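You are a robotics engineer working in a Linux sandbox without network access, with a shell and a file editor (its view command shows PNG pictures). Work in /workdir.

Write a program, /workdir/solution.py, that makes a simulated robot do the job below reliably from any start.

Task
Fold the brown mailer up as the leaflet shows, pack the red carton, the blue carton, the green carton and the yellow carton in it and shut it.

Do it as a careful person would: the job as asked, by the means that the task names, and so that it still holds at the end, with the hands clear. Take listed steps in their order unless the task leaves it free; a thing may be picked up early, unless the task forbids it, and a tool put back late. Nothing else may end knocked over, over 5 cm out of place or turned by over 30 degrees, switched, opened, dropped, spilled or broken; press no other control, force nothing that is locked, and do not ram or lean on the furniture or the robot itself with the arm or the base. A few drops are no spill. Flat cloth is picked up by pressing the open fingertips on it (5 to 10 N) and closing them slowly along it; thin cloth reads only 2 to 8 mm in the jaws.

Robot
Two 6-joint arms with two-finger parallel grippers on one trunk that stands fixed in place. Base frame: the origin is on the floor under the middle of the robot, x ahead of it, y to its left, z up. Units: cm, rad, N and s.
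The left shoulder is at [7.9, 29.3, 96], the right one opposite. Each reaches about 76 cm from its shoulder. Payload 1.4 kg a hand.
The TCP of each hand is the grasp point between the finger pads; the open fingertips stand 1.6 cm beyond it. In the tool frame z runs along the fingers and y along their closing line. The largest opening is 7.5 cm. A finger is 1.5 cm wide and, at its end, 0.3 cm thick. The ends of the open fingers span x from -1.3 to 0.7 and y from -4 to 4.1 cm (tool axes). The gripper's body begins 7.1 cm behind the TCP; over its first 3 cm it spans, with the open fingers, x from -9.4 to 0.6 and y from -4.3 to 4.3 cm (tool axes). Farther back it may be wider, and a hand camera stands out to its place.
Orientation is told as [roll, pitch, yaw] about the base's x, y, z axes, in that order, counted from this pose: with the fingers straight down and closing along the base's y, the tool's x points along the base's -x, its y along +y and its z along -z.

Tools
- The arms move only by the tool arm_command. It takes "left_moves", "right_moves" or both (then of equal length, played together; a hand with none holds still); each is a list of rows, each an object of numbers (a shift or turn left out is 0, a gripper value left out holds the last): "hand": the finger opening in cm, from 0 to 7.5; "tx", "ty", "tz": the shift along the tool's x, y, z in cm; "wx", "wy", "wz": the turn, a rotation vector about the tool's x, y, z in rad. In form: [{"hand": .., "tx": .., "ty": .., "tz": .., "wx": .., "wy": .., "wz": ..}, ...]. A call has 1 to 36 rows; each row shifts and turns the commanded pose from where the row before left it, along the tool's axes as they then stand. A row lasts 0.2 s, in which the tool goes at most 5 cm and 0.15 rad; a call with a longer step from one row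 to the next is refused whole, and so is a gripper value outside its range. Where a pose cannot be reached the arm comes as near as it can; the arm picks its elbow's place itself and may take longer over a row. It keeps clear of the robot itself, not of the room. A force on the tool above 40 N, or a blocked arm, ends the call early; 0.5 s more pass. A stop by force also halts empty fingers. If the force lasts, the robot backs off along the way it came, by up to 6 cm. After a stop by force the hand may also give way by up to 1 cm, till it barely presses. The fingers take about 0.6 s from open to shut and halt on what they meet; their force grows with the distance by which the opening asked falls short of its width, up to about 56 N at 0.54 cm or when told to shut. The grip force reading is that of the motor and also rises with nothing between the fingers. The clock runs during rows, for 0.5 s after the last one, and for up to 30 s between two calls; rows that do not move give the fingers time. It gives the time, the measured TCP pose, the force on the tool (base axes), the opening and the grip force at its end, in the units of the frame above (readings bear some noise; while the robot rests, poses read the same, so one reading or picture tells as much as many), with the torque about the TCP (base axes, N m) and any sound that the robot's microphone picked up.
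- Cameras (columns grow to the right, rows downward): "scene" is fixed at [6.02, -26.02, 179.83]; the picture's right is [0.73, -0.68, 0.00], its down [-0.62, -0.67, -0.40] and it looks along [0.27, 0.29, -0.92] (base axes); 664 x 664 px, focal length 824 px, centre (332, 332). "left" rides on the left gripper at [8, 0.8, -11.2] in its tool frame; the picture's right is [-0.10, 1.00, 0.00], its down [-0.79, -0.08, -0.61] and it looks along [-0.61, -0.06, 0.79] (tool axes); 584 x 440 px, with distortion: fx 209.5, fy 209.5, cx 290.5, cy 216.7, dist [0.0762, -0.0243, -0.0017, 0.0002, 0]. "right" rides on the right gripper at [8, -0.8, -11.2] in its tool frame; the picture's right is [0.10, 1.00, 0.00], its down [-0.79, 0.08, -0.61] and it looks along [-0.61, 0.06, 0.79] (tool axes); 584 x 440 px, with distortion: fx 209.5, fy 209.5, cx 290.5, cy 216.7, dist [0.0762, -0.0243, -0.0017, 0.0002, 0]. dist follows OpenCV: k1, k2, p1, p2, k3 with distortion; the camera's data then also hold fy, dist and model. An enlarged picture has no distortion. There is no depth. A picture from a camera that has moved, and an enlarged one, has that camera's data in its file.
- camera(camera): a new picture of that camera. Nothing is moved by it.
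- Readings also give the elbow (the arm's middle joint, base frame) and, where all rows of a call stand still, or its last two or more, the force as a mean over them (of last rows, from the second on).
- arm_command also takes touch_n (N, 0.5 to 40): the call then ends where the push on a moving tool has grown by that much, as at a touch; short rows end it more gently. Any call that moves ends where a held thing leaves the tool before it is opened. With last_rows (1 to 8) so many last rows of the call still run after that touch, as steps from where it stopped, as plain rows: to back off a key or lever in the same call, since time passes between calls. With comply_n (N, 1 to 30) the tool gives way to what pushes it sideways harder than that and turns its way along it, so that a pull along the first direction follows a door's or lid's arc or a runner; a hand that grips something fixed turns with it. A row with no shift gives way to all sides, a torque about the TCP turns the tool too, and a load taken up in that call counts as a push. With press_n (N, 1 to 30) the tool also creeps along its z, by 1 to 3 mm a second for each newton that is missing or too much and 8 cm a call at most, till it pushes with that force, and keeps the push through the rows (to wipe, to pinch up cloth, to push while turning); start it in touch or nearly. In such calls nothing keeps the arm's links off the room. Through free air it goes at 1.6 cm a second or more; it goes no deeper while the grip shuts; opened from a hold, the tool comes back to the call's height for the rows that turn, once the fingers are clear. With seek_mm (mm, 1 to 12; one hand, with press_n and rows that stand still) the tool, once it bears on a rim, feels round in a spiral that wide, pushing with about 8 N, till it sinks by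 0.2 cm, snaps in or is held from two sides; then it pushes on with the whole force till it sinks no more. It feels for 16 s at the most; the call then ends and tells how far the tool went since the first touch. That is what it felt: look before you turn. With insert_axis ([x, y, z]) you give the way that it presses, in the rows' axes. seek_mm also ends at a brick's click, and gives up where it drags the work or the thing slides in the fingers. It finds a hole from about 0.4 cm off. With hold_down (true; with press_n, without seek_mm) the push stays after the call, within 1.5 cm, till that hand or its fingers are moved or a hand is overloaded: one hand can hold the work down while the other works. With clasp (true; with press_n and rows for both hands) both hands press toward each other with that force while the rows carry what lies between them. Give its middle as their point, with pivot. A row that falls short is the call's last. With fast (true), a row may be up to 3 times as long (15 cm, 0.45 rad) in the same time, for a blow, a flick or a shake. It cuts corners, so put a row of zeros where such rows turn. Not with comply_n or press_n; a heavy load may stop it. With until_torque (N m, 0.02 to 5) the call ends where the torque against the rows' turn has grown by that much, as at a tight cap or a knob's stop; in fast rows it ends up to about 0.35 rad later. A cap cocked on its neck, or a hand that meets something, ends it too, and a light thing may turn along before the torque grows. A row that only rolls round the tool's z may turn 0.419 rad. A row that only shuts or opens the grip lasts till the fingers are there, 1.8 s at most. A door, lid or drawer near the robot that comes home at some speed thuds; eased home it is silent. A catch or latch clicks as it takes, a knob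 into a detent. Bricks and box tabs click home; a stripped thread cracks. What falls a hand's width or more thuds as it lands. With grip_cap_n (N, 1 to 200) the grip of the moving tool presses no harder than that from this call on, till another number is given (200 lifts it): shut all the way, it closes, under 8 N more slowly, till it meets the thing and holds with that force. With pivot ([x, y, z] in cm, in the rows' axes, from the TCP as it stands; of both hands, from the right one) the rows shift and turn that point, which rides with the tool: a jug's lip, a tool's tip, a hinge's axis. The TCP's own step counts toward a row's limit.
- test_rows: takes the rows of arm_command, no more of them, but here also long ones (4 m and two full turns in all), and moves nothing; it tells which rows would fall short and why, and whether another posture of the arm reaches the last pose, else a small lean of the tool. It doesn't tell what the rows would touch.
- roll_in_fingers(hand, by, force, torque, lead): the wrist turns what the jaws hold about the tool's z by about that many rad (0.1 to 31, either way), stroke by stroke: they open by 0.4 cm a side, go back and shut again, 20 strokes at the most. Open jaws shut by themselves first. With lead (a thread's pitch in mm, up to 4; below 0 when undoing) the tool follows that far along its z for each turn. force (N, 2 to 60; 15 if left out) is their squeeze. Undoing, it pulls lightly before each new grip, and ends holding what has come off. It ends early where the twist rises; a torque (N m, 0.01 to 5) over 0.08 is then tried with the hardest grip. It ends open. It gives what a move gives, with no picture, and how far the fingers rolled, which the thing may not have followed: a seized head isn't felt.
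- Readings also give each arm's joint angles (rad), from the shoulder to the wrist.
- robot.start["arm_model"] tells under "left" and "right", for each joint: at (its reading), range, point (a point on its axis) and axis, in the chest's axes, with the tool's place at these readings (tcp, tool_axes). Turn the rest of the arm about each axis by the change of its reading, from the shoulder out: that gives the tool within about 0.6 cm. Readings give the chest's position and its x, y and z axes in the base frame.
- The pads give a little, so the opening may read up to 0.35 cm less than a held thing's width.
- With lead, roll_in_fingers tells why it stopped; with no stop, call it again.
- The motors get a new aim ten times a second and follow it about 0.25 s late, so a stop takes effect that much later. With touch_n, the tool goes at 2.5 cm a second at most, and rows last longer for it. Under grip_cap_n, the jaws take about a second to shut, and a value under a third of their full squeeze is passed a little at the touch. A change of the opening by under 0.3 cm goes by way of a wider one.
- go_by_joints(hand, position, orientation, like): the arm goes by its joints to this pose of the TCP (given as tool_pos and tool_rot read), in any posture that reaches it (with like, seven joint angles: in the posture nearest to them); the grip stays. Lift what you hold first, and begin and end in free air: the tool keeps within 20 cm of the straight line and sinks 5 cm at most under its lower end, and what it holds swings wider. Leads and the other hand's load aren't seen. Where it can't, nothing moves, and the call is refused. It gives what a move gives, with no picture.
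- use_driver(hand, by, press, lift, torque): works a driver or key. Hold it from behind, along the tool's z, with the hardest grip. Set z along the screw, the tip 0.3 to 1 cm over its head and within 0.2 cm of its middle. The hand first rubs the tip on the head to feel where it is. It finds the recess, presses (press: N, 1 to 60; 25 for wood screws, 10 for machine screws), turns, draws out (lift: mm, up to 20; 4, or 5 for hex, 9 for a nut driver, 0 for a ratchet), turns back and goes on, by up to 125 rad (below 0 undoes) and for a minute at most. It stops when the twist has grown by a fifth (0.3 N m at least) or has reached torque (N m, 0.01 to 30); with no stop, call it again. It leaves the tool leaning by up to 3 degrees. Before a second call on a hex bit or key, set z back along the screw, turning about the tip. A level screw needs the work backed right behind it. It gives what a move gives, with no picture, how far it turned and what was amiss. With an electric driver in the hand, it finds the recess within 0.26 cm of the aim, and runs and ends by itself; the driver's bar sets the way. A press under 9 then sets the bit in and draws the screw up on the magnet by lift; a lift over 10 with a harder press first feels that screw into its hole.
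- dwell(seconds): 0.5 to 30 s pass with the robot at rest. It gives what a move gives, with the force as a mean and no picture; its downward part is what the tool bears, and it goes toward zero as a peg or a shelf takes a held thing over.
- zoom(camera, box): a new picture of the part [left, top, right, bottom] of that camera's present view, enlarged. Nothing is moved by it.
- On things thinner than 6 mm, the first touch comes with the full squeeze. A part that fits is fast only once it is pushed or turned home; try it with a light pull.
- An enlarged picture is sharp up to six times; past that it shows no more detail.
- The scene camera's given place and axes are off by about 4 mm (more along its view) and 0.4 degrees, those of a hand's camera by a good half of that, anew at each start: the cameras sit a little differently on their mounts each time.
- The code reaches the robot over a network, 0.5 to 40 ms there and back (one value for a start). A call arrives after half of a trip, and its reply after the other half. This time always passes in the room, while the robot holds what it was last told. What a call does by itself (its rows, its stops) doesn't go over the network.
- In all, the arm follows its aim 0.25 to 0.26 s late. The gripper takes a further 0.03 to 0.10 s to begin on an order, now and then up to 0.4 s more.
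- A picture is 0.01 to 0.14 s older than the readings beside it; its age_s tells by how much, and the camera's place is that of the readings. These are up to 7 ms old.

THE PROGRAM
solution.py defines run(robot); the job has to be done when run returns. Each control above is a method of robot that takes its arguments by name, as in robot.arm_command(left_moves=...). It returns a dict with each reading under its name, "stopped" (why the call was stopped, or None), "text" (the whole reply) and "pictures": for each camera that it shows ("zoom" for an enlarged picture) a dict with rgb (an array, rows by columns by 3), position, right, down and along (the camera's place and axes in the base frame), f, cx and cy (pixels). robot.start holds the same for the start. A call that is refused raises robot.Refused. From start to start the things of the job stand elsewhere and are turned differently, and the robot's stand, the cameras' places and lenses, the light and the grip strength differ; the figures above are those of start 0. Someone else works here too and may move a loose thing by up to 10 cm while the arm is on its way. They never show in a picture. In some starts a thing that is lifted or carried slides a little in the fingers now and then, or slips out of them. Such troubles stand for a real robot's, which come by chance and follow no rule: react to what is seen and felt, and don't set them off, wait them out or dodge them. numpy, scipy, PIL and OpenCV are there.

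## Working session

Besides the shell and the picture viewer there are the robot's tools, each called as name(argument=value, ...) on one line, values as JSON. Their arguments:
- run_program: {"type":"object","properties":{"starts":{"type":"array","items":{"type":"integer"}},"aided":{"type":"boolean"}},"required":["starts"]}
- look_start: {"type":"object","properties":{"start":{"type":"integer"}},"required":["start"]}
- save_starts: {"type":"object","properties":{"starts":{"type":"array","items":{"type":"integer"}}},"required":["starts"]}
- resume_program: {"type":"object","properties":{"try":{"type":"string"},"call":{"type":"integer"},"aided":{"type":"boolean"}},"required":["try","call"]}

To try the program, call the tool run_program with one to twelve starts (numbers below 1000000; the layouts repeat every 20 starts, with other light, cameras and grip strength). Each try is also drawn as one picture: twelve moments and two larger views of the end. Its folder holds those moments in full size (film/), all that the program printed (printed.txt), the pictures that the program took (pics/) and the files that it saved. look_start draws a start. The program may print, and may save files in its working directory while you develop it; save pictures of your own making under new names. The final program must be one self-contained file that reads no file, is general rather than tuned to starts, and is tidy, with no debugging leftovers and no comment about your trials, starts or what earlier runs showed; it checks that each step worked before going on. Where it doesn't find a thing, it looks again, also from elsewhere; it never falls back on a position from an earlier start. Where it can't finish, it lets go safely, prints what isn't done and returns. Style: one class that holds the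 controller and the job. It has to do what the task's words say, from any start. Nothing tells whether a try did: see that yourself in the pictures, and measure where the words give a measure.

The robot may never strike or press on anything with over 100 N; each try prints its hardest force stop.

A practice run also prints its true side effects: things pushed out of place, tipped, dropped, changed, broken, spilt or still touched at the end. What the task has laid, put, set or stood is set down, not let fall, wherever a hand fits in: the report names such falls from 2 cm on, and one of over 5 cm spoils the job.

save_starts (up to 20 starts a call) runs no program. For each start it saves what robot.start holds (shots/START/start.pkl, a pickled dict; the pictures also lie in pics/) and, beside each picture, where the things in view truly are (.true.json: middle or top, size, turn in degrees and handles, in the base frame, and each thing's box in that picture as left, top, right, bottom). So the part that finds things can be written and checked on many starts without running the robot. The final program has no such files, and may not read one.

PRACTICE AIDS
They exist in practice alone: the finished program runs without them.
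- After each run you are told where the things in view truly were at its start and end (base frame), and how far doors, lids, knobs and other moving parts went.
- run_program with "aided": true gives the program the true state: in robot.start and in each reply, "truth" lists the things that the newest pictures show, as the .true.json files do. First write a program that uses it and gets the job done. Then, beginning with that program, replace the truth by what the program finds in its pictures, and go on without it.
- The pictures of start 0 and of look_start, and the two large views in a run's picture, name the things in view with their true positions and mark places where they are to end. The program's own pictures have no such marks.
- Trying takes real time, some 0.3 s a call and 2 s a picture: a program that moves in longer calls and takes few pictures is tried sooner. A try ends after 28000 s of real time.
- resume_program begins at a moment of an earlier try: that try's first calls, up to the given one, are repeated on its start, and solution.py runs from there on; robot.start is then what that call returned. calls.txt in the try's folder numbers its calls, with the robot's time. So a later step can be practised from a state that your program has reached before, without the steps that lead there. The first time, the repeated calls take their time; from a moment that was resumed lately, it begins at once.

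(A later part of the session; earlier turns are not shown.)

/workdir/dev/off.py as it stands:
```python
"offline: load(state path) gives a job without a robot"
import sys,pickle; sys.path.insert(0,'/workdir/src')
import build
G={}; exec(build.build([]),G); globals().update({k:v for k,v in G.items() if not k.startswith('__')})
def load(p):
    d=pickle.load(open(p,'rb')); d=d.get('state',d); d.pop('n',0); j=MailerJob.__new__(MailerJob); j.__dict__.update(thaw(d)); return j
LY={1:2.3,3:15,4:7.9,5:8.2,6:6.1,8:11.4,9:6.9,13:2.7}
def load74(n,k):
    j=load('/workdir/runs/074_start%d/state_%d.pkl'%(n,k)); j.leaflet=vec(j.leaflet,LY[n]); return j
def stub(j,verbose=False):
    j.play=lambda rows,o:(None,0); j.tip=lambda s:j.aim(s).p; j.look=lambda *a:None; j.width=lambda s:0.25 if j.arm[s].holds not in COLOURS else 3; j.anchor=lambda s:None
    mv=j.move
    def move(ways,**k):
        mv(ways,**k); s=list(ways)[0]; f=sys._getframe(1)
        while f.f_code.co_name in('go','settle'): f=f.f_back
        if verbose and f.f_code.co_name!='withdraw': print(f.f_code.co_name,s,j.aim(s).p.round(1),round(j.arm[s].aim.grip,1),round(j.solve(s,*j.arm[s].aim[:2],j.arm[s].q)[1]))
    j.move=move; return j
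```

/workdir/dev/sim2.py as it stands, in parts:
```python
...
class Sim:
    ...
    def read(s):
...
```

```bash
cd /workdir && cat src/a_see.py
```

```text
# A camera: place, axes (right, down, along), focal length, centre, distortion and picture size.
Camera = namedtuple('Camera', 'p R f centre dist size')

# A picture with its camera: the depth of what blocks the view, the colours, and how brown and how light it is.
View = namedtuple('View', 'camera blocked hsv brown light', defaults=(None,) * 3)


def camera_of(picture):
    axes = np.column_stack([picture['right'], picture['down'], picture['along']])
    return Camera(np.array(picture['position'], float), Rotation.from_matrix(axes).as_matrix(),
                  vec(picture['f'], picture.get('fy', picture['f'])), vec(picture['cx'], picture['cy']) - 0.5,
                  picture.get('dist'), np.array(picture['rgb'].shape[1::-1]))


def mounted(lens, p, R, fit):
    """The camera of a hand that is at a pose."""
    return lens._replace(p=p + R @ (lens.p + fit[18:21]), R=R @ turn(*fit[21:]) @ lens.R)


def fit_arm(arm, sightings):
    """An arm's calibration, from pairs of joint readings and the place that its camera had."""
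    stiffness = np.repeat([0.03, 0.2, 0.1, 0.3], 6)

    def misfit(fit):
        errors = [stiffness * fit]
        for q, seen in sightings:
            p, R = true_pose(arm, q, fit)
            camera = mounted(arm.lens, p, R, fit)
            swing = seen.R @ camera.R.T
            errors += [seen.p + swing @ (p - camera.p) - p, 17 * cv2.Rodrigues(swing)[0][:, 0]]
        return np.concatenate(errors)
    now = misfit(arm.fit)
    slopes = np.column_stack([(misfit(arm.fit + step) - now) / 0.05 for step in 0.05 * np.eye(24)])
    return arm.fit - np.linalg.lstsq(slopes, now, rcond=None)[0]


def depth(camera, points):
    return (points - camera.p) @ camera.R[:, 2]


def project(camera, points):
    local = (points - camera.p) @ camera.R
    flat = local[..., :2] / np.maximum(local[..., 2:], 0.5)
    if camera.dist is not None:
        k1, k2, p1, p2, k3 = camera.dist
        r2 = np.minimum((flat ** 2).sum(-1, keepdims=True), 3.3)
        flat = flat * (1 + r2 * (k1 + r2 * (k2 + r2 * k3)) + 2 * (flat @ vec(p2, p1))[..., None]) + r2 * vec(p2, p1)
    return flat * camera.f + camera.centre


def grey_of(picture):
    """The colour that grey has for a camera, from a picture that is mostly grey."""
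    rgb = cv2.blur(picture['rgb'].astype('f4'), (5, 5)).reshape(-1, 3)
    rgb = rgb[rgb[:, 1] >= np.percentile(rgb[:, 1], 40)] + 1
    return np.median(rgb / rgb[:, 1:2], axis=0)


def depth_map(camera, solids):
    """For each pixel, the depth of the nearest of some convex things, which are given by their corners."""
    depths = np.full(camera.size[::-1], 1e3, 'f4')
    for points in sorted(solids, key=lambda points: -depth(camera, points).min()):
        nearest = depth(camera, points).min()
        if nearest > 2:
            hull = cv2.convexHull(project(camera, points).astype('i4'))
            cv2.fillConvexPoly(depths, hull, nearest)
            cv2.polylines(depths, [hull], True, nearest, int(min(1 + camera.f[0] / nearest, 30)))
    return depths


def view_of(picture, grey, camera, solids):
    """Prepares a picture.  `solids` are the things that may block the view."""
    rgb = cv2.GaussianBlur(picture['rgb'].astype('f4') / grey, (0, 0), 0.7)
    brown = (rgb[..., 0] - rgb[..., 2]) / (rgb[..., 0] + rgb[..., 2] + 12)
    return View(camera, depth_map(camera, solids), cv2.cvtColor(rgb, cv2.COLOR_RGB2HSV),
                np.clip(brown / 0.25, 0, 1.3), np.log(rgb.sum(2) + 30))


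def sample(view, image, points):
    """An image's values where some points appear; nan outside the picture."""
    pixels = project(view.camera, points)
    return map_coordinates(image, [pixels[..., 1], pixels[..., 0]], order=1, cval=np.nan)


def in_sight(view, points):
    return sample(view, view.blocked, points) > depth(view.camera, points) + 1


def first_hit(eye, points, shape):
    """The first panel on the ray to each point, and how far beyond the point it lies."""
    origins, axes = shape
    starts, rays = np.einsum('ki,kij->kj', eye - origins, axes)[:, None], unit(points - eye) @ axes
    reach = -starts[..., 2] / (rays[..., 2] + 1e-9)
    cells = np.clip((starts[..., :2] + reach[..., None] * rays[..., :2] + 30) * 10 + 0.5, 0, 599).astype(int)
    reach[(PANEL_MAP[cells[..., 1], cells[..., 0]] != np.arange(len(axes))[:, None]) | (reach < 0)] = np.inf
    return reach.argmin(0), reach.min(0) - np.linalg.norm(points - eye, axis=1)


def contours(view, shape):
    """Points on the visible edges of the mailer.

    With each come its outward normal across the line of sight, its panel, and whether it is on the silhouette.
    """
    origins, axes = shape
    panel, eye = EDGES.panel, view.camera.p
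    points, along, out = (np.einsum('nij,nj->ni', axes[panel], part) for part in EDGES[1:])
    points += origins[panel]
    face, rays = axes[panel, :, 2], unit(points - eye)
    across = np.cross(rays, along)
    normals = unit(across) * np.sign(dot(across, out))[:, None]
    near_face = -face * np.sign(dot(face, rays))[:, None]
    points += CARD / 2 * near_face * np.where(dot(near_face, normals) > 0, 1, 0.5)[:, None]
    behind, drop = first_hit(eye, points + 0.4 * normals, shape)
    distinct = (drop * np.abs(dot(face, rays)) > 1) | (np.abs(dot(axes[behind, :, 2], face)) < 0.7)
    seen = (distinct & (drop > -0.7) & (first_hit(eye, points, shape)[1] > -0.6)
            & (np.linalg.norm(across, axis=1) > 0.3) & in_sight(view, points))
    return points[seen], normals[seen], panel[seen], np.isinf(drop[seen])


def table_colour(view, state):
    """The colour that the grey table has round the mailer."""
    points, normals, _, silhouette = contours(view, shape_of(state))
    channels = cv2.split(cv2.cvtColor(view.hsv, cv2.COLOR_HSV2RGB))
    colour = np.nanmedian([sample(view, channel, (points + normals)[silhouette]) for channel in channels], axis=1)
    return colour / colour[1]


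def find_edges(view, points, normals, silhouette, radius):
    """How far along its normal the edge in the picture lies from each point, and how clear it is (0 to 1)."""
    step = np.maximum(radius / 7, 0.6 * depth(view.camera, points) / view.camera.f[0])
    probes = points[:, None] + (normals * step[:, None])[:, None] * np.arange(-11, 12)[:, None]
    brown, light = (np.diff(sample(view, image, probes)) for image in (view.brown, view.light))
    slopes = np.nan_to_num(np.where(silhouette[:, None], -brown, 1.5 * np.abs(light)))
    strength = np.lib.stride_tricks.sliding_window_view(slopes, 6, 1) @ vec(0.3, 0.7, 1, 1, 0.7, 0.3)
    before, middle, after = strength[:, :-2], strength[:, 1:-1], strength[:, 2:]
    peaks = np.clip(middle, 0, 0.7) * (middle > np.maximum(before, after))
    best = np.arange(len(points)), (peaks * np.exp(-(np.arange(-7, 8) / 8) ** 2)).argmax(1)
    fine = np.clip((after - before)[best] / (4 * middle - 2 * before - 2 * after + 1e-9)[best], -0.5, 0.5)
    return (best[1] - 7 + fine) * step, np.clip((peaks[best] - 0.15) / 0.3, 0, 1)


def fit_edges(views, state, slack, camera_slack, radii):
    """Moves the mailer's model and the cameras so that its edges lie on those in the pictures.

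    `state` is x, y, yaw and the hinges' angles; `slack` is how far each may be off, and
    `camera_slack` that of each camera, in cm and degrees.  Gives the new state and views,
    and for each view the number of silhouette points that match and the number in sight.
    """
    slack = np.r_[slack, np.repeat(camera_slack, 3)]
    moved, views, count = np.zeros(len(slack)), list(views), len(state)
    for radius in radii:
        shape = origins, axes = shape_of(state)
        pivots = origins + np.einsum('kij,kj->ki', axes, [panel.pivot for panel in PANELS.values()])
        hinges = np.einsum('kij,kj->ki', axes, [panel.axis for panel in PANELS.values()])
        rows, offsets, weights, matches = [], [], [], []
        for k, view in enumerate(views):
            points, normals, panel, silhouette = contours(view, shape)
            offset, clear = find_edges(view, points, normals, silhouette, radius)
            row = np.zeros((len(points), len(slack)))
            row[:, :2] = normals[:, :2]
            row[:, 2] = np.radians(np.cross(points - frame(state)[0], normals)[:, 2])
            row[:, 3:count] = CARRIES[panel] * np.radians(
                np.cross(points, normals) @ hinges.T - normals @ np.cross(hinges, pivots).T)
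            row[:, count + 6 * k:][:, :6] = -np.c_[normals, np.radians(np.cross(points - view.camera.p, normals))]
            rows.append(row * slack)
            offsets.append(offset)
            weights.append(clear * np.where(silhouette, 1, 0.3 * (radius < 0.8)))
            matches.append((((clear > 0) & (np.abs(offset) < 0.15))[silhouette].sum(), silhouette.sum()))
        rows, offsets, weights = map(np.concatenate, (rows, offsets, weights))
        change = np.zeros(len(slack))
        for scale in (radius / 2, radius / 4, radius / 5, radius / 5):
            weighted = rows.T * weights / (scale ** 2 + (offsets - rows @ change) ** 2) / 6
            change = np.linalg.solve(weighted @ rows + np.eye(len(slack)), weighted @ offsets - moved)
        moved += change
        change *= slack
        state = state + change[:count]
        views = [view._replace(camera=view.camera._replace(p=view.camera.p + shift, R=turn(*swing) @ view.camera.R))
                 for view, (shift, swing) in zip(views, change[count:].reshape(-1, 2, 3))]
    return state, views, np.array(matches)


def search_pose(views, state, reach, swing):
    """The state, shifted and turned as far as need be, whose silhouette fits the pictures best."""
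    shifts = np.array(list(product(np.arange(-reach, reach + 0.1, 1.2), repeat=2))) @ np.eye(2, 3)
    found = []
    for yaw in np.arange(-swing, swing + 1, 5):
        turned, score = np.r_[state[:2], state[2] + yaw, state[3:]], 0
        for view in views:
            points, normals, _, silhouette = contours(view._replace(blocked=view.blocked + 1e3), shape_of(turned))
            points, normals = points[silhouette][::2] + shifts[:, None], normals[silhouette][::2]
            inside, outside = (sample(view, view.brown, points + side * normals).clip(0.3, 0.7) for side in (-0.9, 0.9))
            score = score + np.nansum((inside - outside) * in_sight(view, points), axis=1)
        turned[:3] += shifts[np.argmax(score)]
        found.append((np.max(score), turned))
    return max(found, key=lambda pair: pair[0])[1]


def agreement(views, state, radius=0.5):
    """How well the edges of the mailer in a state agree with the pictures.  Edges that coincide count once."""
    shape, total = shape_of(state), 0
    for view in views:
        points, normals, _, silhouette = contours(view, shape)
        offset, clear = find_edges(view, points, normals, silhouette, radius)
        found = project(view.camera, points + offset[:, None] * normals) / view.camera.f
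        crowd = np.clip(1 - cdist(found, found) * depth(view.camera, points) / 0.6, 0, 1).sum(0)
        total += (clear * np.exp(-2 * (offset / radius) ** 2) - 0.35) @ (np.where(silhouette, 1, 0.7) / crowd)
    return total


def search_hinges(views, state, hinges, choices, radius=0.5):
    """The state, with some hinges at whichever choice of angles agrees best with the pictures."""
    def merit(other):
        return agreement(views, other, radius) - min(np.abs(other - state).max() / 5, 3)
    states = np.tile(state, (len(choices), 1))
    states[:, [3 + HINGES.index(hinge) for hinge in hinges]] = np.reshape(choices, (len(choices), -1))
    return max([state, *states], key=merit)


def fit_mailer(views, state, slack, hinges):
    """Fits the mailer's model to the pictures, of which the first is the scene camera's.

    The named hinges may be at any angle.  Gives the agreement, the part of the silhouette that matches, and the state.
    """
    def best_fit(*settings):
        fits = [fit_edges(views, state, slack * free, camera_slack, radii) for free, radii in settings]
        return max(fits, key=lambda fit: agreement(fit[1], fit[0]))
    camera_slack, rigid = [0.05, 0.02] + [0.08, 0.2] * (len(views) - 1), np.arange(len(state)) < 3
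    state, views, _ = best_fit((rigid, (2, 1.4, 1, 0.7, 0.5)), (1, (2, 1.4, 1, 0.7, 0.5)), (1, (0.7, 0.5, 0.5)))
    for s in SIDES:
        if ('top', s) in hinges:                # a side wall's end curls as one
            choices = [(outer, 0.37 * curl, 0.63 * curl) for outer in range(0, 91, 6) for curl in range(0, 200, 15)]
            state = search_hinges(views, state, [('outer', s), ('top', s), ('inner', s)], choices, 0.8)
    for hinge in hinges:
        state = search_hinges(views, state, [hinge], range(-48, 140, 4))
    for hinge, play in zip(HINGES[1:], slack[4:]):
        if play > 1 or hinge in hinges:
            state = search_hinges(views, state, [hinge], state[3 + HINGES.index(hinge)] + play * np.arange(-5, 6))
    state, views, matches = best_fit((rigid, (0.35, 0.35)), (1, (0.35, 0.35)), (1, (0.7, 0.5, 0.35)))
    return agreement(views, state), matches[:, 0].sum() / (matches[:, 1].sum() + 10), state


def patch_of(view, colour, paler=1.0):
    """The pixels that have a carton's colour, with the paler ones that adjoin them, and the spots that they look at."""
    hue, saturation, value = view.hsv.transpose(2, 0, 1)
    middle, spread, least = HUES[colour]
    off = np.where(value * saturation > 14, np.abs((hue - middle + 180) % 360 - 180), 180)
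    strong, weak = (cv2.medianBlur(((off < spread + 2 * (part - 1)) & (saturation > least / part)).astype('u1'), 3)
                    for part in (1, paler))
    regions, camera = cv2.connectedComponents(weak)[1], view.camera
    pixels = np.argwhere(np.isin(regions, regions[strong > 0]))[:, ::-1]
    rays = np.c_[(pixels - camera.centre) / camera.f, np.ones(len(pixels))] @ camera.R.T
    return pixels, (camera.p + rays * (TABLE + 1.5 - camera.p[2]) / np.minimum(rays[:, 2:], -1e-3))[:, :2]


def fit_carton(view, colour, area):
    """The block on the table that best explains a patch of a carton's colour, after its misfit in cm."""
    def misfit(pose, size, extent):
        return (project(camera, block_points(Block(pose, size))) @ ways).max(0) - extent - 0.07
    camera, fits, spots = view.camera, [(np.inf, None)], patch_of(view, colour)[1]
    spots = spots[((spots > area[0]) & (spots < area[1])).all(1)]
    if len(spots) < 25:
        return fits[0]
    spots = spots[::len(spots) // 300 + 1]
    centre = spots[(np.linalg.norm(spots - spots[:, None], axis=2) < 4).sum(1).argmax()]
    ways = np.array([(cos(a), sin(a)) for a in range(0, 360, 10)]).T * depth(camera, vec(*centre, TABLE)) / camera.f[0]
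    for paler in (1, 1.7, 2.8):                 # glare bleaches the glossy print
        pixels, spots = patch_of(view, colour, paler)
        for _ in range(3):
            near = np.linalg.norm(spots - centre, axis=1) < 6.5
            centre = spots[near].mean(0)
        extent = (pixels[near] @ ways).max(0)
        for order, doubt in (((0, 1, 2), 1), ((0, 2, 1), 2.5), ((1, 2, 0), 3.5)):
            known = CARTON[list(order)], extent
            start = min((vec(*centre, yaw) for yaw in range(0, 180, 15)),
                        key=lambda pose: misfit(pose, *known).reshape(2, -1).sum(0).std())
            fit = least_squares(misfit, start, args=known, loss='soft_l1', f_scale=0.08, x_scale=(1, 1, 20))
            fits.append((np.abs(fit.fun).mean() * doubt, Block(fit.x, known[0])))
    return min(fits, key=lambda pair: pair[0])
```

```bash
cd /workdir && python3 - <<'EOF'
import glob,re
n=0
for f in sorted(glob.glob('runs/07[4-9]_*/log.txt')+glob.glob('runs/085_*/log.txt')):
    S=[]
    for l in open(f):
        m=re.search(r'put_down ([lr]) @(-?[\d.]+),(-?[\d.]+)',l)
        if m and abs(float(m[3]))<5 and abs(float(m[2]))<4:
            k=(float(m[2])>0,float(m[3])*(1 if m[1]=='l' else -1)>0); S.append(k)
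    S=S[1::2]; n+=bool(S)
    if len(S)!=len(set(S)) or len(S) not in (0,4): print(f,S)
print(n)
EOF
cat /tmp/pk.py; python3 /tmp/pk.py 085 | tail -13
```

```text
runs/074_start13/log.txt [(True, False)]
runs/074_start3/log.txt [(True, True), (True, False), (False, True), (False, True)]
runs/076_start17/log.txt [(True, False)]
runs/078_start33/log.txt [(True, False), (False, False)]
63
import sys; sys.path.insert(0,'/workdir/dev')
from off import *
import glob
A=[]
for f in sorted(glob.glob('/workdir/runs/%s_*/state_7.pkl'%sys.argv[1])):
    j=load(f); o,R=frame(j.T['box']); L=[]
    for c,t in j.T['cartons'].items():
        p=(np.array(t['centre'])-o)@R; P=(block_points(Block(vec(*t['centre'][:2],t['yaw']),CARTON))-o)@R
        L.append((c[0],*p.round(1),t['tilt'],np.abs(P[:,1]).max().round(1),P[:,0].min().round(1))); A.append(L[-1][1:])
    if any(l[4]>3 or l[5]>7.15 or l[6]<-3.9 or l[3]>1.5 or abs(abs(l[1])-2)>.9 for l in L): print(f[14:25],' '.join('%s %.1f,%.1f,%.1f/%d v%.1f u%.1f;'%l for l in L))
A=np.array(A); print(len(A),np.percentile(A[:,4],[5,50,90,99]),np.percentile(A[A[:,0]>0,0],[1,10,50,90,99]),np.percentile(A[A[:,0]<0,0],[1,10,50,90,99]))
085_start11 r -1.3,3.8,1.3/0 v6.9 u-3.0; b 3.0,-3.3,1.3/0 v6.5 u1.2; g 3.4,3.6,1.3/0 v6.7 u1.8; y -1.5,-3.7,1.3/0 v6.8 u-3.2;
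085_start12 r 3.3,3.6,1.3/0 v6.8 u1.6; b -1.5,-3.5,1.3/0 v6.6 u-3.2; g -1.5,3.5,1.3/0 v6.6 u-3.1; y 3.4,-3.4,1.3/0 v6.5 u1.8;
085_start13 r -1.3,3.4,1.3/0 v6.6 u-3.0; b 3.4,-3.8,1.3/0 v6.9 u1.8; g 3.4,3.0,1.3/0 v6.1 u1.8; y -1.4,-3.5,1.3/0 v6.7 u-3.3;
085_start14 r 3.1,3.0,1.3/0 v6.1 u1.5; b 3.4,-3.7,1.3/0 v6.8 u1.8; g -0.4,3.1,1.3/0 v6.2 u-2.1; y -1.2,-4.1,1.3/0 v7.3 u-2.9;
085_start14 r 3.3,3.5,1.3/0 v6.7 u1.6; b -1.4,-3.6,1.3/0 v6.7 u-3.1; g -1.1,3.4,1.3/0 v6.6 u-2.8; y 3.4,-3.3,1.3/0 v6.4 u1.8;
085_start14 r 3.1,3.4,1.3/0 v6.6 u1.3; b 3.2,-3.4,1.3/0 v6.6 u1.4; g -1.6,3.5,1.3/0 v6.6 u-3.2; y -1.5,-3.2,1.3/0 v6.3 u-3.1;
085_start15 r -1.5,3.7,1.3/0 v6.9 u-3.2; b 3.3,-3.3,1.3/0 v6.5 u1.6; g 3.2,3.8,1.3/0 v7.0 u1.4; y -1.3,-3.1,1.3/0 v6.2 u-2.9;
085_start40 r -1.5,3.2,1.3/0 v6.3 u-3.1; b -1.5,-3.2,1.3/0 v6.3 u-3.2; g 3.2,3.5,1.3/0 v6.6 u1.5; y 3.0,-3.3,1.3/0 v6.5 u1.2;
085_start52 r 3.4,3.7,1.3/0 v6.8 u1.8; b -1.6,-3.5,1.3/0 v6.6 u-3.2; g -1.4,3.6,1.3/0 v6.7 u-3.0; y 2.6,-3.5,1.3/0 v6.7 u0.9;
085_start80 r 3.2,3.1,1.3/0 v6.2 u1.5; b -1.5,-3.3,1.3/0 v6.5 u-3.2; g -1.4,3.3,1.3/0 v6.4 u-3.0; y 3.4,-3.5,1.3/0 v6.6 u1.8;
085_start91 r 3.3,3.5,1.3/0 v6.6 u1.6; b 3.4,-3.1,1.3/0 v6.2 u1.8; g -1.5,3.3,1.3/0 v6.5 u-3.5; y -1.4,-3.4,1.3/0 v6.5 u-3.0;
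085_start99 r -1.2,3.1,1.3/0 v6.2 u-2.9; b -1.7,-3.5,1.3/0 v6.6 u-3.3; g 3.4,3.2,1.3/0 v6.3 u1.8; y 3.0,-3.7,1.3/0 v6.8 u1.3;
48 [6.2  6.6  6.83 7.16] [2.69 3.   3.3  3.4  3.4 ] [-1.68 -1.57 -1.45 -1.2  -0.56]
```

```bash
cd /workdir && grep -n -A14 "seat_tab" runs/085_start52/log.txt | cut -c1-150 | head -40; python3 - <<'EOF'
import glob,re,numpy as np
rows=[]
for f in sorted(glob.glob('/workdir/runs/07[6-9]_*/log.txt')+glob.glob('/workdir/runs/085_*/log.txt')):
    L=open(f).read().split('\n'); k=0; st={}
    for i,l in enumerate(L):
        for a,b in re.findall(r' (\w+)=(-?\d+)',l if not l.startswith('  look') else ''): st[a]=int(b)
        m=re.search(r'seat_tab ([lr]) @(\S+) e(\S+) F(\S+) w(\S+)',l)
        if not m:
            if '!!' not in l: k=0
            continue
        k+=1; S=m[1].upper()
        if 'click' in L[i-1]: rows.append((k,float(m[5]),*map(float,m[4].split(',')),st.get(S+'o'),st.get(S+'t'),st.get(S+'i')))
R=np.array(rows,float); print(len(R)); print(np.unique(R[:,0],return_counts=True))
EOF
```

```text
319:379 560 seat_tab r @-2.4,8.5,2.5 e0.1,0.0,0.1 F-2,3,1 w0.86  box 37.0,2.0,0.7/0 Rt=69 Ri=111
320:380 562 seat_tab r @-2.4,8.5,2.5 e0.1,-0.1,0.1 F0,1,1 w1.43  box 37.0,2.0,0.7/0 Rt=74 Ri=99
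321:381 564 seat_tab r @-2.4,8.5,2.0 e0.1,-0.1,0.3 F-1,1,12 w1.25  box 37.0,2.0,0.7/0 Rt=70 Ri=104
322:382 566 seat_tab r @-2.4,8.5,2.0 e0.1,-0.0,-0.3 F2,-1,8 w0.95  box 37.0,2.0,0.7/0 B=88 Rt=75
323-  !!  heard: click
324:383 568 seat_tab r @-2.4,8.5,2.0 e0.1,0.0,-0.3 F2,-2,12 w0.95  box 37.0,2.0,0.7/0 Rt=81 Ri=100
325:384 570 seat_tab r @-2.4,8.5,2.0 e0.0,0.1,-0.3 F-0,1,0 w0.95  box 37.0,2.0,0.7/0
326:385 571 seat_tab r @-2.4,8.5,2.0 e0.1,-0.0,-0.3 F-1,1,-1 w3.01  box 37.0,2.0,0.7/0
327-386 573 withdraw r @-4.6,8.2,10.0 e0.1,-0.2,-0.0 F1,0,-1 w3.01  box 37.0,2.0,0.7/0
328-387 575 withdraw r @-0.3,24.0,14.0 e0.6,0.3,-0.2 F-2,-0,-1 w7.48  box 37.0,2.0,0.7/0
329-  look 388 37.0,2.3,0.8 [Ro=90] [Rt=80] [Ri=99] | err 0.0,0.2,0.1
330--- raising the left wall
331-390 577 withdraw l @-5.2,2.2,3.6 e-0.1,0.4,-0.4 F-3,2,4 w0.24  box 37.0,2.0,0.7/0
332-391 578 withdraw l @-5.2,2.2,3.6 e-0.0,0.3,-0.3 F-1,1,0 w3.94  box 37.0,2.0,0.7/0
333-392 579 withdraw l @-5.3,2.5,7.6 e0.4,-0.1,-0.2 F1,-1,-2 w3.94  box 37.0,2.0,0.7/0
334-393 583 withdraw l @0.3,24.0,14.0 e0.3,0.1,-0.1 F-3,-2,0 w7.49  box 37.0,2.0,0.7/0
335-  look 394 37.0,2.2,0.8 | err -0.0,0.2,0.2
336-397 587 approach r @-5.2,2.5,7.6 e-0.2,-0.1,0.1 F-3,2,2 w4.00  box 37.0,2.0,0.7/0
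337-398 588 hold_front r @-5.2,2.5,3.6 e-0.2,0.1,-0.2 F0,0,2 w4.00  box 37.0,2.0,0.7/0
338-399 590 pinch r @-5.2,2.5,3.6 e-0.0,0.0,-0.1 F-1,2,3 w0.27  box 37.0,2.0,0.7/0
339-400 591 carry r @-5.2,2.5,3.6 e0.1,-0.0,-0.1 F2,-2,-2 w0.27  box 37.1,1.9,0.7/0
340-401 592 hold_front r @-5.2,2.5,3.6 e0.1,0.0,-0.1 F1,-2,8 w0.27  box 37.1,1.8,-0.3/1
--
362:424 632 seat_tab l @-2.4,8.5,2.3 e-0.0,-0.6,-0.1 F-2,6,5 w1.99  box 36.9,1.5,-0.3/0 Lt=91 Li=71
363:425 633 seat_tab l @-2.4,8.5,2.5 e0.1,-0.0,-0.1 F2,0,-2 w0.87  box 36.9,1.5,-0.3/0 Lt=69 Li=111
364:426 634 seat_tab l @-2.4,8.5,2.5 e0.1,0.0,-0.2 F3,-2,-2 w1.36  box 36.9,1.5,-0.3/0 Li=106
365:427 637 seat_tab l @-2.4,8.5,2.0 e0.1,0.0,-0.2 F-1,1,3 w0.90  box 36.9,1.5,-0.3/0 Li=110
366-  !!  heard: click
367:428 639 seat_tab l @-2.4,8.5,2.0 e0.1,-0.1,-0.3 F-1,1,14 w0.91  box 36.9,1.5,-0.3/0 Lt=81 Li=100
368:429 641 seat_tab l @-2.4,8.5,2.0 e0.1,0.1,-0.3 F0,-0,0 w0.91  box 36.9,1.5,-0.3/0
369:430 642 seat_tab l @-2.4,8.5,2.0 e0.0,0.1,-0.3 F1,-2,-0 w3.03  box 36.9,1.5,-0.3/0
370-431 644 withdraw l @-4.6,8.2,10.0 e0.2,-0.1,-0.2 F1,0,-2 w3.03  box 36.9,1.5,-0.3/0
371-432 646 withdraw l @-0.1,24.0,14.0 e0.3,0.4,-0.4 F-2,-2,-0 w7.49  box 36.9,1.5,-0.3/0
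372-  look 433 36.9,1.7,-0.5 [Lo=90] [Lt=80] [Li=99] | err -0.0,0.2,-0.1
373-== MARK 6 call 434 t 646.1 box 36.9,1.5,-0.3/0 F=88 B=87 Lfe=89 Lbe=89 Lo=90 Lt=80 Li=99 Rfe=89 Rbe=89 Ro=90 Rt=80 Ri=99
374-435 648 withdraw r @-5.1,2.3,3.6 e-0.2,0.1,-0.1 F-1,1,3 w0.27  box 36.9,1.6,-0.3/0
375-436 649 withdraw r @-5.1,2.3,3.6 e-0.2,-0.1,-0.0 F0,1,1 w3.95  box 37.0,1.6,-0.3/0
376-437 650 withdraw r @-5.2,2.5,7.6 e0.2,-0.2,0.0 F-0,0,-3 w3.95  box 37.0,1.6,-0.3/0
377-438 654 withdraw r @0.2,24.0,14.0 e0.1,0.1,-0.1 F-3,-0,-1 w7.51  box 37.0,1.6,-0.3/0
378-  look 439 37.0,1.8,-0.4 | err -0.0,0.2,-0.1
115
(array([ 1.,  3.,  4.,  5.,  6.,  7.,  8.,  9., 11., 12., 13., 14., 15.,
       16., 18.]), array([ 3, 11, 33, 18, 11,  8,  2,  4,  1,  1,  4,  9,  7,  2,  1]))
```

```bash
cd /workdir && cat > /tmp/st.py <<'EOF'
import glob,re,sys,numpy as np
lo,hi=int(sys.argv[2]),int(sys.argv[3]); n=0
for f in sorted(glob.glob('/workdir/runs/%s_*/log.txt'%sys.argv[1])):
    L=open(f).read().split('\n'); seq=[]; st={}
    for i,l in enumerate(L):
        for a,b in re.findall(r' (\w+)=(-?\d+)',l if not l.startswith('  look') else ''): st[a]=int(b)
        m=re.search(r'seat_tab ([lr]) @(\S+) e(\S+) F(\S+) w(\S+)',l)
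        if not m:
            if '!!' not in l:
                if lo<=len(seq)<=hi: print(f[14:-8],S,'F%d B%d o%s'%(st['F'],st['B'],st.get(S+'o')),' '.join(seq[:-2]))
                seq=[]
            continue
        S=m[1].upper(); z=float(m[2].split(',')[2])+float(m[3].split(',')[2])
        seq.append('%s%.1f/%s/%s/%d'%('*'*('click' in L[i-1]),z,m[4].split(',')[2],m[5].replace('0.','.'),st.get(S+'t')))
EOF
python3 /tmp/st.py '0[78][589]' 13 30 | head -24
```

```text
078_start22 R F87 B86 o90 2.6/3/.87/70 2.6/1/1.45/70 2.0/4/.85/72 2.0/18/.85/72 2.0/21/.85/72 1.9/24/.85/72 2.0/1/1.37/76 2.0/0/.88/76 2.0/10/.88/78 2.0/14/.88/78 2.0/16/.89/78 2.0/0/1.39/78 2.0/1/.91/78 *1.9/20/.91/80
078_start29 R F88 B87 o90 2.7/3/.84/68 2.6/1/1.45/73 2.1/7/.88/73 2.1/19/.88/73 1.9/24/.88/73 1.8/26/.88/73 1.9/1/1.39/76 1.9/3/.88/76 1.9/6/.88/76 1.9/10/.88/76 1.9/12/.88/76 1.9/0/1.37/76 1.9/3/.90/78 *1.8/21/.90/81
078_start30 R F87 B87 o90 2.3/9/1.81/82 2.5/-3/.84/69 2.5/-1/1.38/72 2.0/6/.88/72 2.0/20/.88/72 1.8/26/.88/72 1.5/28/.88/72 1.7/0/1.39/76 1.7/3/.85/76 1.7/10/.87/76 1.7/13/.87/76 1.7/15/.88/78 1.7/1/1.39/78 1.7/3/.90/78 *1.6/18/.90/80
078_start33 R F87 B88 o90 2.5/-2/2.01/98 2.9/-5/.81/69 2.9/-3/1.44/73 2.3/11/1.27/73 1.9/15/1.29/73 1.8/16/1.30/73 1.5/15/1.28/73 1.5/-0/.88/73 1.5/4/.88/73 1.5/2/.88/73 1.7/-2/1.36/76 1.8/-1/.88/76 1.7/17/.88/76 1.6/24/.88/76 1.6/25/.88/76
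078_start34 L F88 B89 o90 2.5/6/.88/69 2.5/0/1.38/69 2.0/10/.89/69 2.0/24/.89/69 2.0/24/.89/69 1.8/25/.89/72 2.0/2/1.37/75 2.0/3/.87/75 2.0/14/.87/75 2.0/15/.87/75 2.0/19/.87/75 2.0/2/1.38/75 2.0/5/.88/77 2.0/21/.88/77 1.7/25/.88/77 1.7/25/.88/77
078_start38 R F88 B87 o90 2.6/2/.87/69 2.5/1/1.45/69 2.0/6/.88/72 2.0/16/.88/72 1.9/21/.88/72 1.8/21/.88/72 2.1/0/1.37/76 2.0/2/.89/78 2.0/12/.89/78 2.0/14/.89/78 2.0/15/.89/78 2.0/-1/1.40/78 2.0/1/.91/78 *1.9/24/.91/81
078_start38 L F88 B87 o90 2.5/3/1.80/83 2.7/-4/.86/68 2.7/-2/1.36/71 2.0/4/.87/71 1.9/16/.87/71 1.9/24/.87/71 1.7/26/.87/71 1.8/0/1.40/75 1.8/2/.90/75 1.8/8/.90/75 1.8/14/.90/75 1.8/16/.90/75 1.8/-1/1.42/75 1.8/0/.89/75 *1.8/19/.89/81
078_start39 R F88 B86 o90 2.3/5/.86/69 2.3/2/1.39/69 1.8/3/.89/69 1.8/19/.89/69 1.7/23/.89/71 1.6/24/.89/71 1.8/2/1.38/71 1.8/3/.91/71 1.8/7/.91/74 1.7/7/.92/78 *1.7/10/.92/78
078_start39 L F88 B86 o90 2.5/0/1.84/88 2.8/-4/.86/66 2.9/-1/1.69/71 2.0/5/.87/71 2.0/20/.87/71 1.9/25/.87/71 1.7/24/.87/71 2.0/1/1.37/75 2.0/3/.86/78 1.9/12/.86/78 1.9/13/.86/78 1.9/18/.86/78 1.9/0/1.36/78 2.0/4/.88/78 1.9/23/.88/78 1.6/24/.88/78 1.6/25/.88/78
079_start20 R F88 B90 o90 2.6/5/.82/69 2.5/2/.89/69 2.1/10/.83/73 2.0/23/.83/73 1.8/26/.83/73 1.7/26/.83/76 2.0/1/1.35/76 1.9/2/.88/80 1.9/9/.88/80 1.9/17/.88/80 1.9/16/.88/80 *1.9/1/1.38/80 1.9/4/.89/80
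079_start33 L F87 B88 o90 2.3/-1/2.03/95 2.7/-6/.82/68 2.8/-1/1.42/72 2.2/13/1.31/72 2.0/15/1.34/72 1.8/12/1.30/72 1.6/12/.85/70 1.8/-2/1.39/70 1.8/-1/.86/75 1.8/2/.86/75 1.8/5/.86/75 1.8/9/.86/75 1.8/-2/1.37/75 1.9/1/.92/77 1.8/15/.92/77 *1.7/22/.93/81
079_start43 L F88 B88 o90 2.6/1/.84/69 2.6/0/1.36/72 2.1/7/.86/72 2.1/21/.86/72 1.9/24/.86/72 1.8/24/.86/72 2.0/1/1.36/75 2.0/2/.88/75 2.0/11/.88/75 2.0/16/.88/75 2.0/18/.88/77 2.0/1/1.38/77 2.0/2/.89/77 *2.0/18/.90/80
079_start44 R F88 B86 o90 2.7/-4/2.00/98 2.9/-10/1.92/95 3.2/-10/.85/71 3.2/-4/1.37/71 2.4/15/1.33/71 2.2/18/1.35/71 2.1/16/1.34/71 2.1/15/1.30/71 2.0/3/.93/71 2.0/8/.94/71 2.0/8/.94/71 2.0/-1/1.46/76 2.0/-0/.85/76 2.0/17/.85/76 2.1/18/.85/76 2.1/18/.85/76
079_start44 L F88 B88 o90 2.4/-0/1.97/94 2.7/-2/.86/68 2.8/-2/1.38/73 2.3/12/1.19/70 1.9/13/.97/70 1.8/15/.96/70 1.7/14/.97/70 1.8/-2/1.43/70 1.7/-0/.88/70 1.8/6/.88/70 1.7/9/.88/70 1.7/11/.88/70 1.8/-1/1.40/70 1.8/0/.87/70 1.8/15/.87/70 1.6/24/.87/70 1.5/24/.87/70
079_start45 L F88 B87 o90 2.6/-2/1.99/98 2.8/-6/1.88/93 3.0/-8/.87/69 3.1/-4/1.38/69 2.4/16/1.33/69 2.1/16/1.29/72 1.9/14/1.28/72 1.7/15/1.29/72 1.8/5/.91/76 1.8/6/.91/76 1.8/10/.91/76 1.8/0/1.41/76 1.8/-0/.87/79 1.8/19/.87/79 1.6/23/.87/79 1.5/23/.87/79
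079_start48 R F88 B90 o90 2.6/1/.84/70 2.7/0/1.45/70 2.1/4/.87/70 2.0/20/.87/70 1.9/25/.87/70 1.8/25/.87/70 2.0/2/1.38/75 2.0/3/.88/75 2.0/12/.88/75 2.0/14/.88/75 2.0/15/.88/75 1.9/0/1.37/77 1.9/1/.91/77 *1.9/18/.92/80
079_start48 L F88 B88 o90 2.6/-1/2.04/97 2.7/-5/.85/69 2.8/-3/1.36/72 2.2/13/1.06/70 1.9/11/.89/70 1.9/18/.89/70 1.8/20/.89/73 1.8/-2/1.40/76 1.8/1/.87/76 1.8/6/.87/76 1.8/7/.87/76 1.8/11/.87/76 1.8/-1/1.37/76 1.8/-0/.86/78 1.8/15/.87/78 *1.6/23/.87/82
079_start55 R F88 B86 o90 2.4/7/.84/68 2.3/1/1.46/73 2.2/13/1.11/70 1.6/8/.87/76 1.6/16/.87/76 1.5/19/.87/76 1.6/-1/1.40/78 1.6/0/.91/78 1.6/2/.91/78 1.7/6/.91/78 1.7/7/.91/78 1.7/-2/1.36/78 *1.7/0/.88/81
085_start116 R F88 B87 o90 2.4/4/1.71/80 2.6/-6/.86/69 2.6/-1/1.69/69 2.0/7/.85/72 2.0/19/.85/72 1.8/24/.85/72 1.7/24/.85/72 1.9/2/1.38/76 1.9/3/.86/76 1.9/12/.86/76 1.9/15/.86/76 1.9/18/.86/76 1.9/1/1.38/76 1.9/1/.92/79 *1.9/20/.92/79
085_start116 L F88 B87 o90 2.2/2/2.03/96 2.5/-3/.86/68 2.6/0/1.39/72 2.1/10/.88/70 2.1/22/.88/70 1.9/25/.88/72 1.7/25/.88/72 1.9/2/1.38/75 1.9/4/.88/75 1.9/11/.88/75 1.9/18/.88/78 1.9/19/.88/78 1.9/1/1.38/78 1.8/2/.87/78 1.7/22/.87/78 1.5/25/.87/78 1.4/24/.87/78
085_start124 L F88 B88 o90 2.3/2/.84/70 2.3/2/1.35/70 1.9/3/.89/74 1.9/18/.89/74 1.9/22/.89/74 1.7/24/.89/76 1.9/0/1.39/76 1.9/1/.88/79 1.9/9/.88/79 1.9/10/.88/79 1.9/14/.88/79 1.9/1/1.40/79 *1.9/4/.86/79
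085_start143 R F88 B88 o90 2.4/0/2.01/98 2.6/-4/1.93/93 2.8/-6/.87/70 2.9/-2/1.45/70 2.2/12/1.28/70 1.9/15/1.26/70 1.6/14/1.25/70 1.5/15/1.26/70 1.5/1/.88/70 1.5/4/.88/70 1.5/4/.88/70 1.7/-2/1.36/70 1.7/-0/.86/70 1.6/15/.87/72 *1.4/22/.91/82
085_start144 R F88 B88 o90 2.5/5/.87/67 2.4/1/1.35/71 2.0/6/.87/73 2.0/20/.87/73 1.9/25/.87/73 1.9/24/.87/76 2.0/1/1.36/76 2.0/1/.88/79 2.0/12/.88/79 2.0/12/.88/79 2.0/13/.88/79 2.0/1/1.39/79 2.0/-1/.88/79 1.9/19/.88/79 2.0/20/.88/79 2.0/21/.88/79
085_start157 L F88 B90 o90 2.6/1/.86/70 2.5/0/1.46/70 2.0/3/.88/70 2.0/17/.88/70 1.8/20/.88/72 1.8/24/.88/72 2.0/1/1.38/75 2.0/0/.90/75 2.0/10/.90/75 2.0/13/.90/78 2.0/15/.90/78 2.0/-1/1.40/78 2.0/0/.92/78 *1.9/16/.92/81
```

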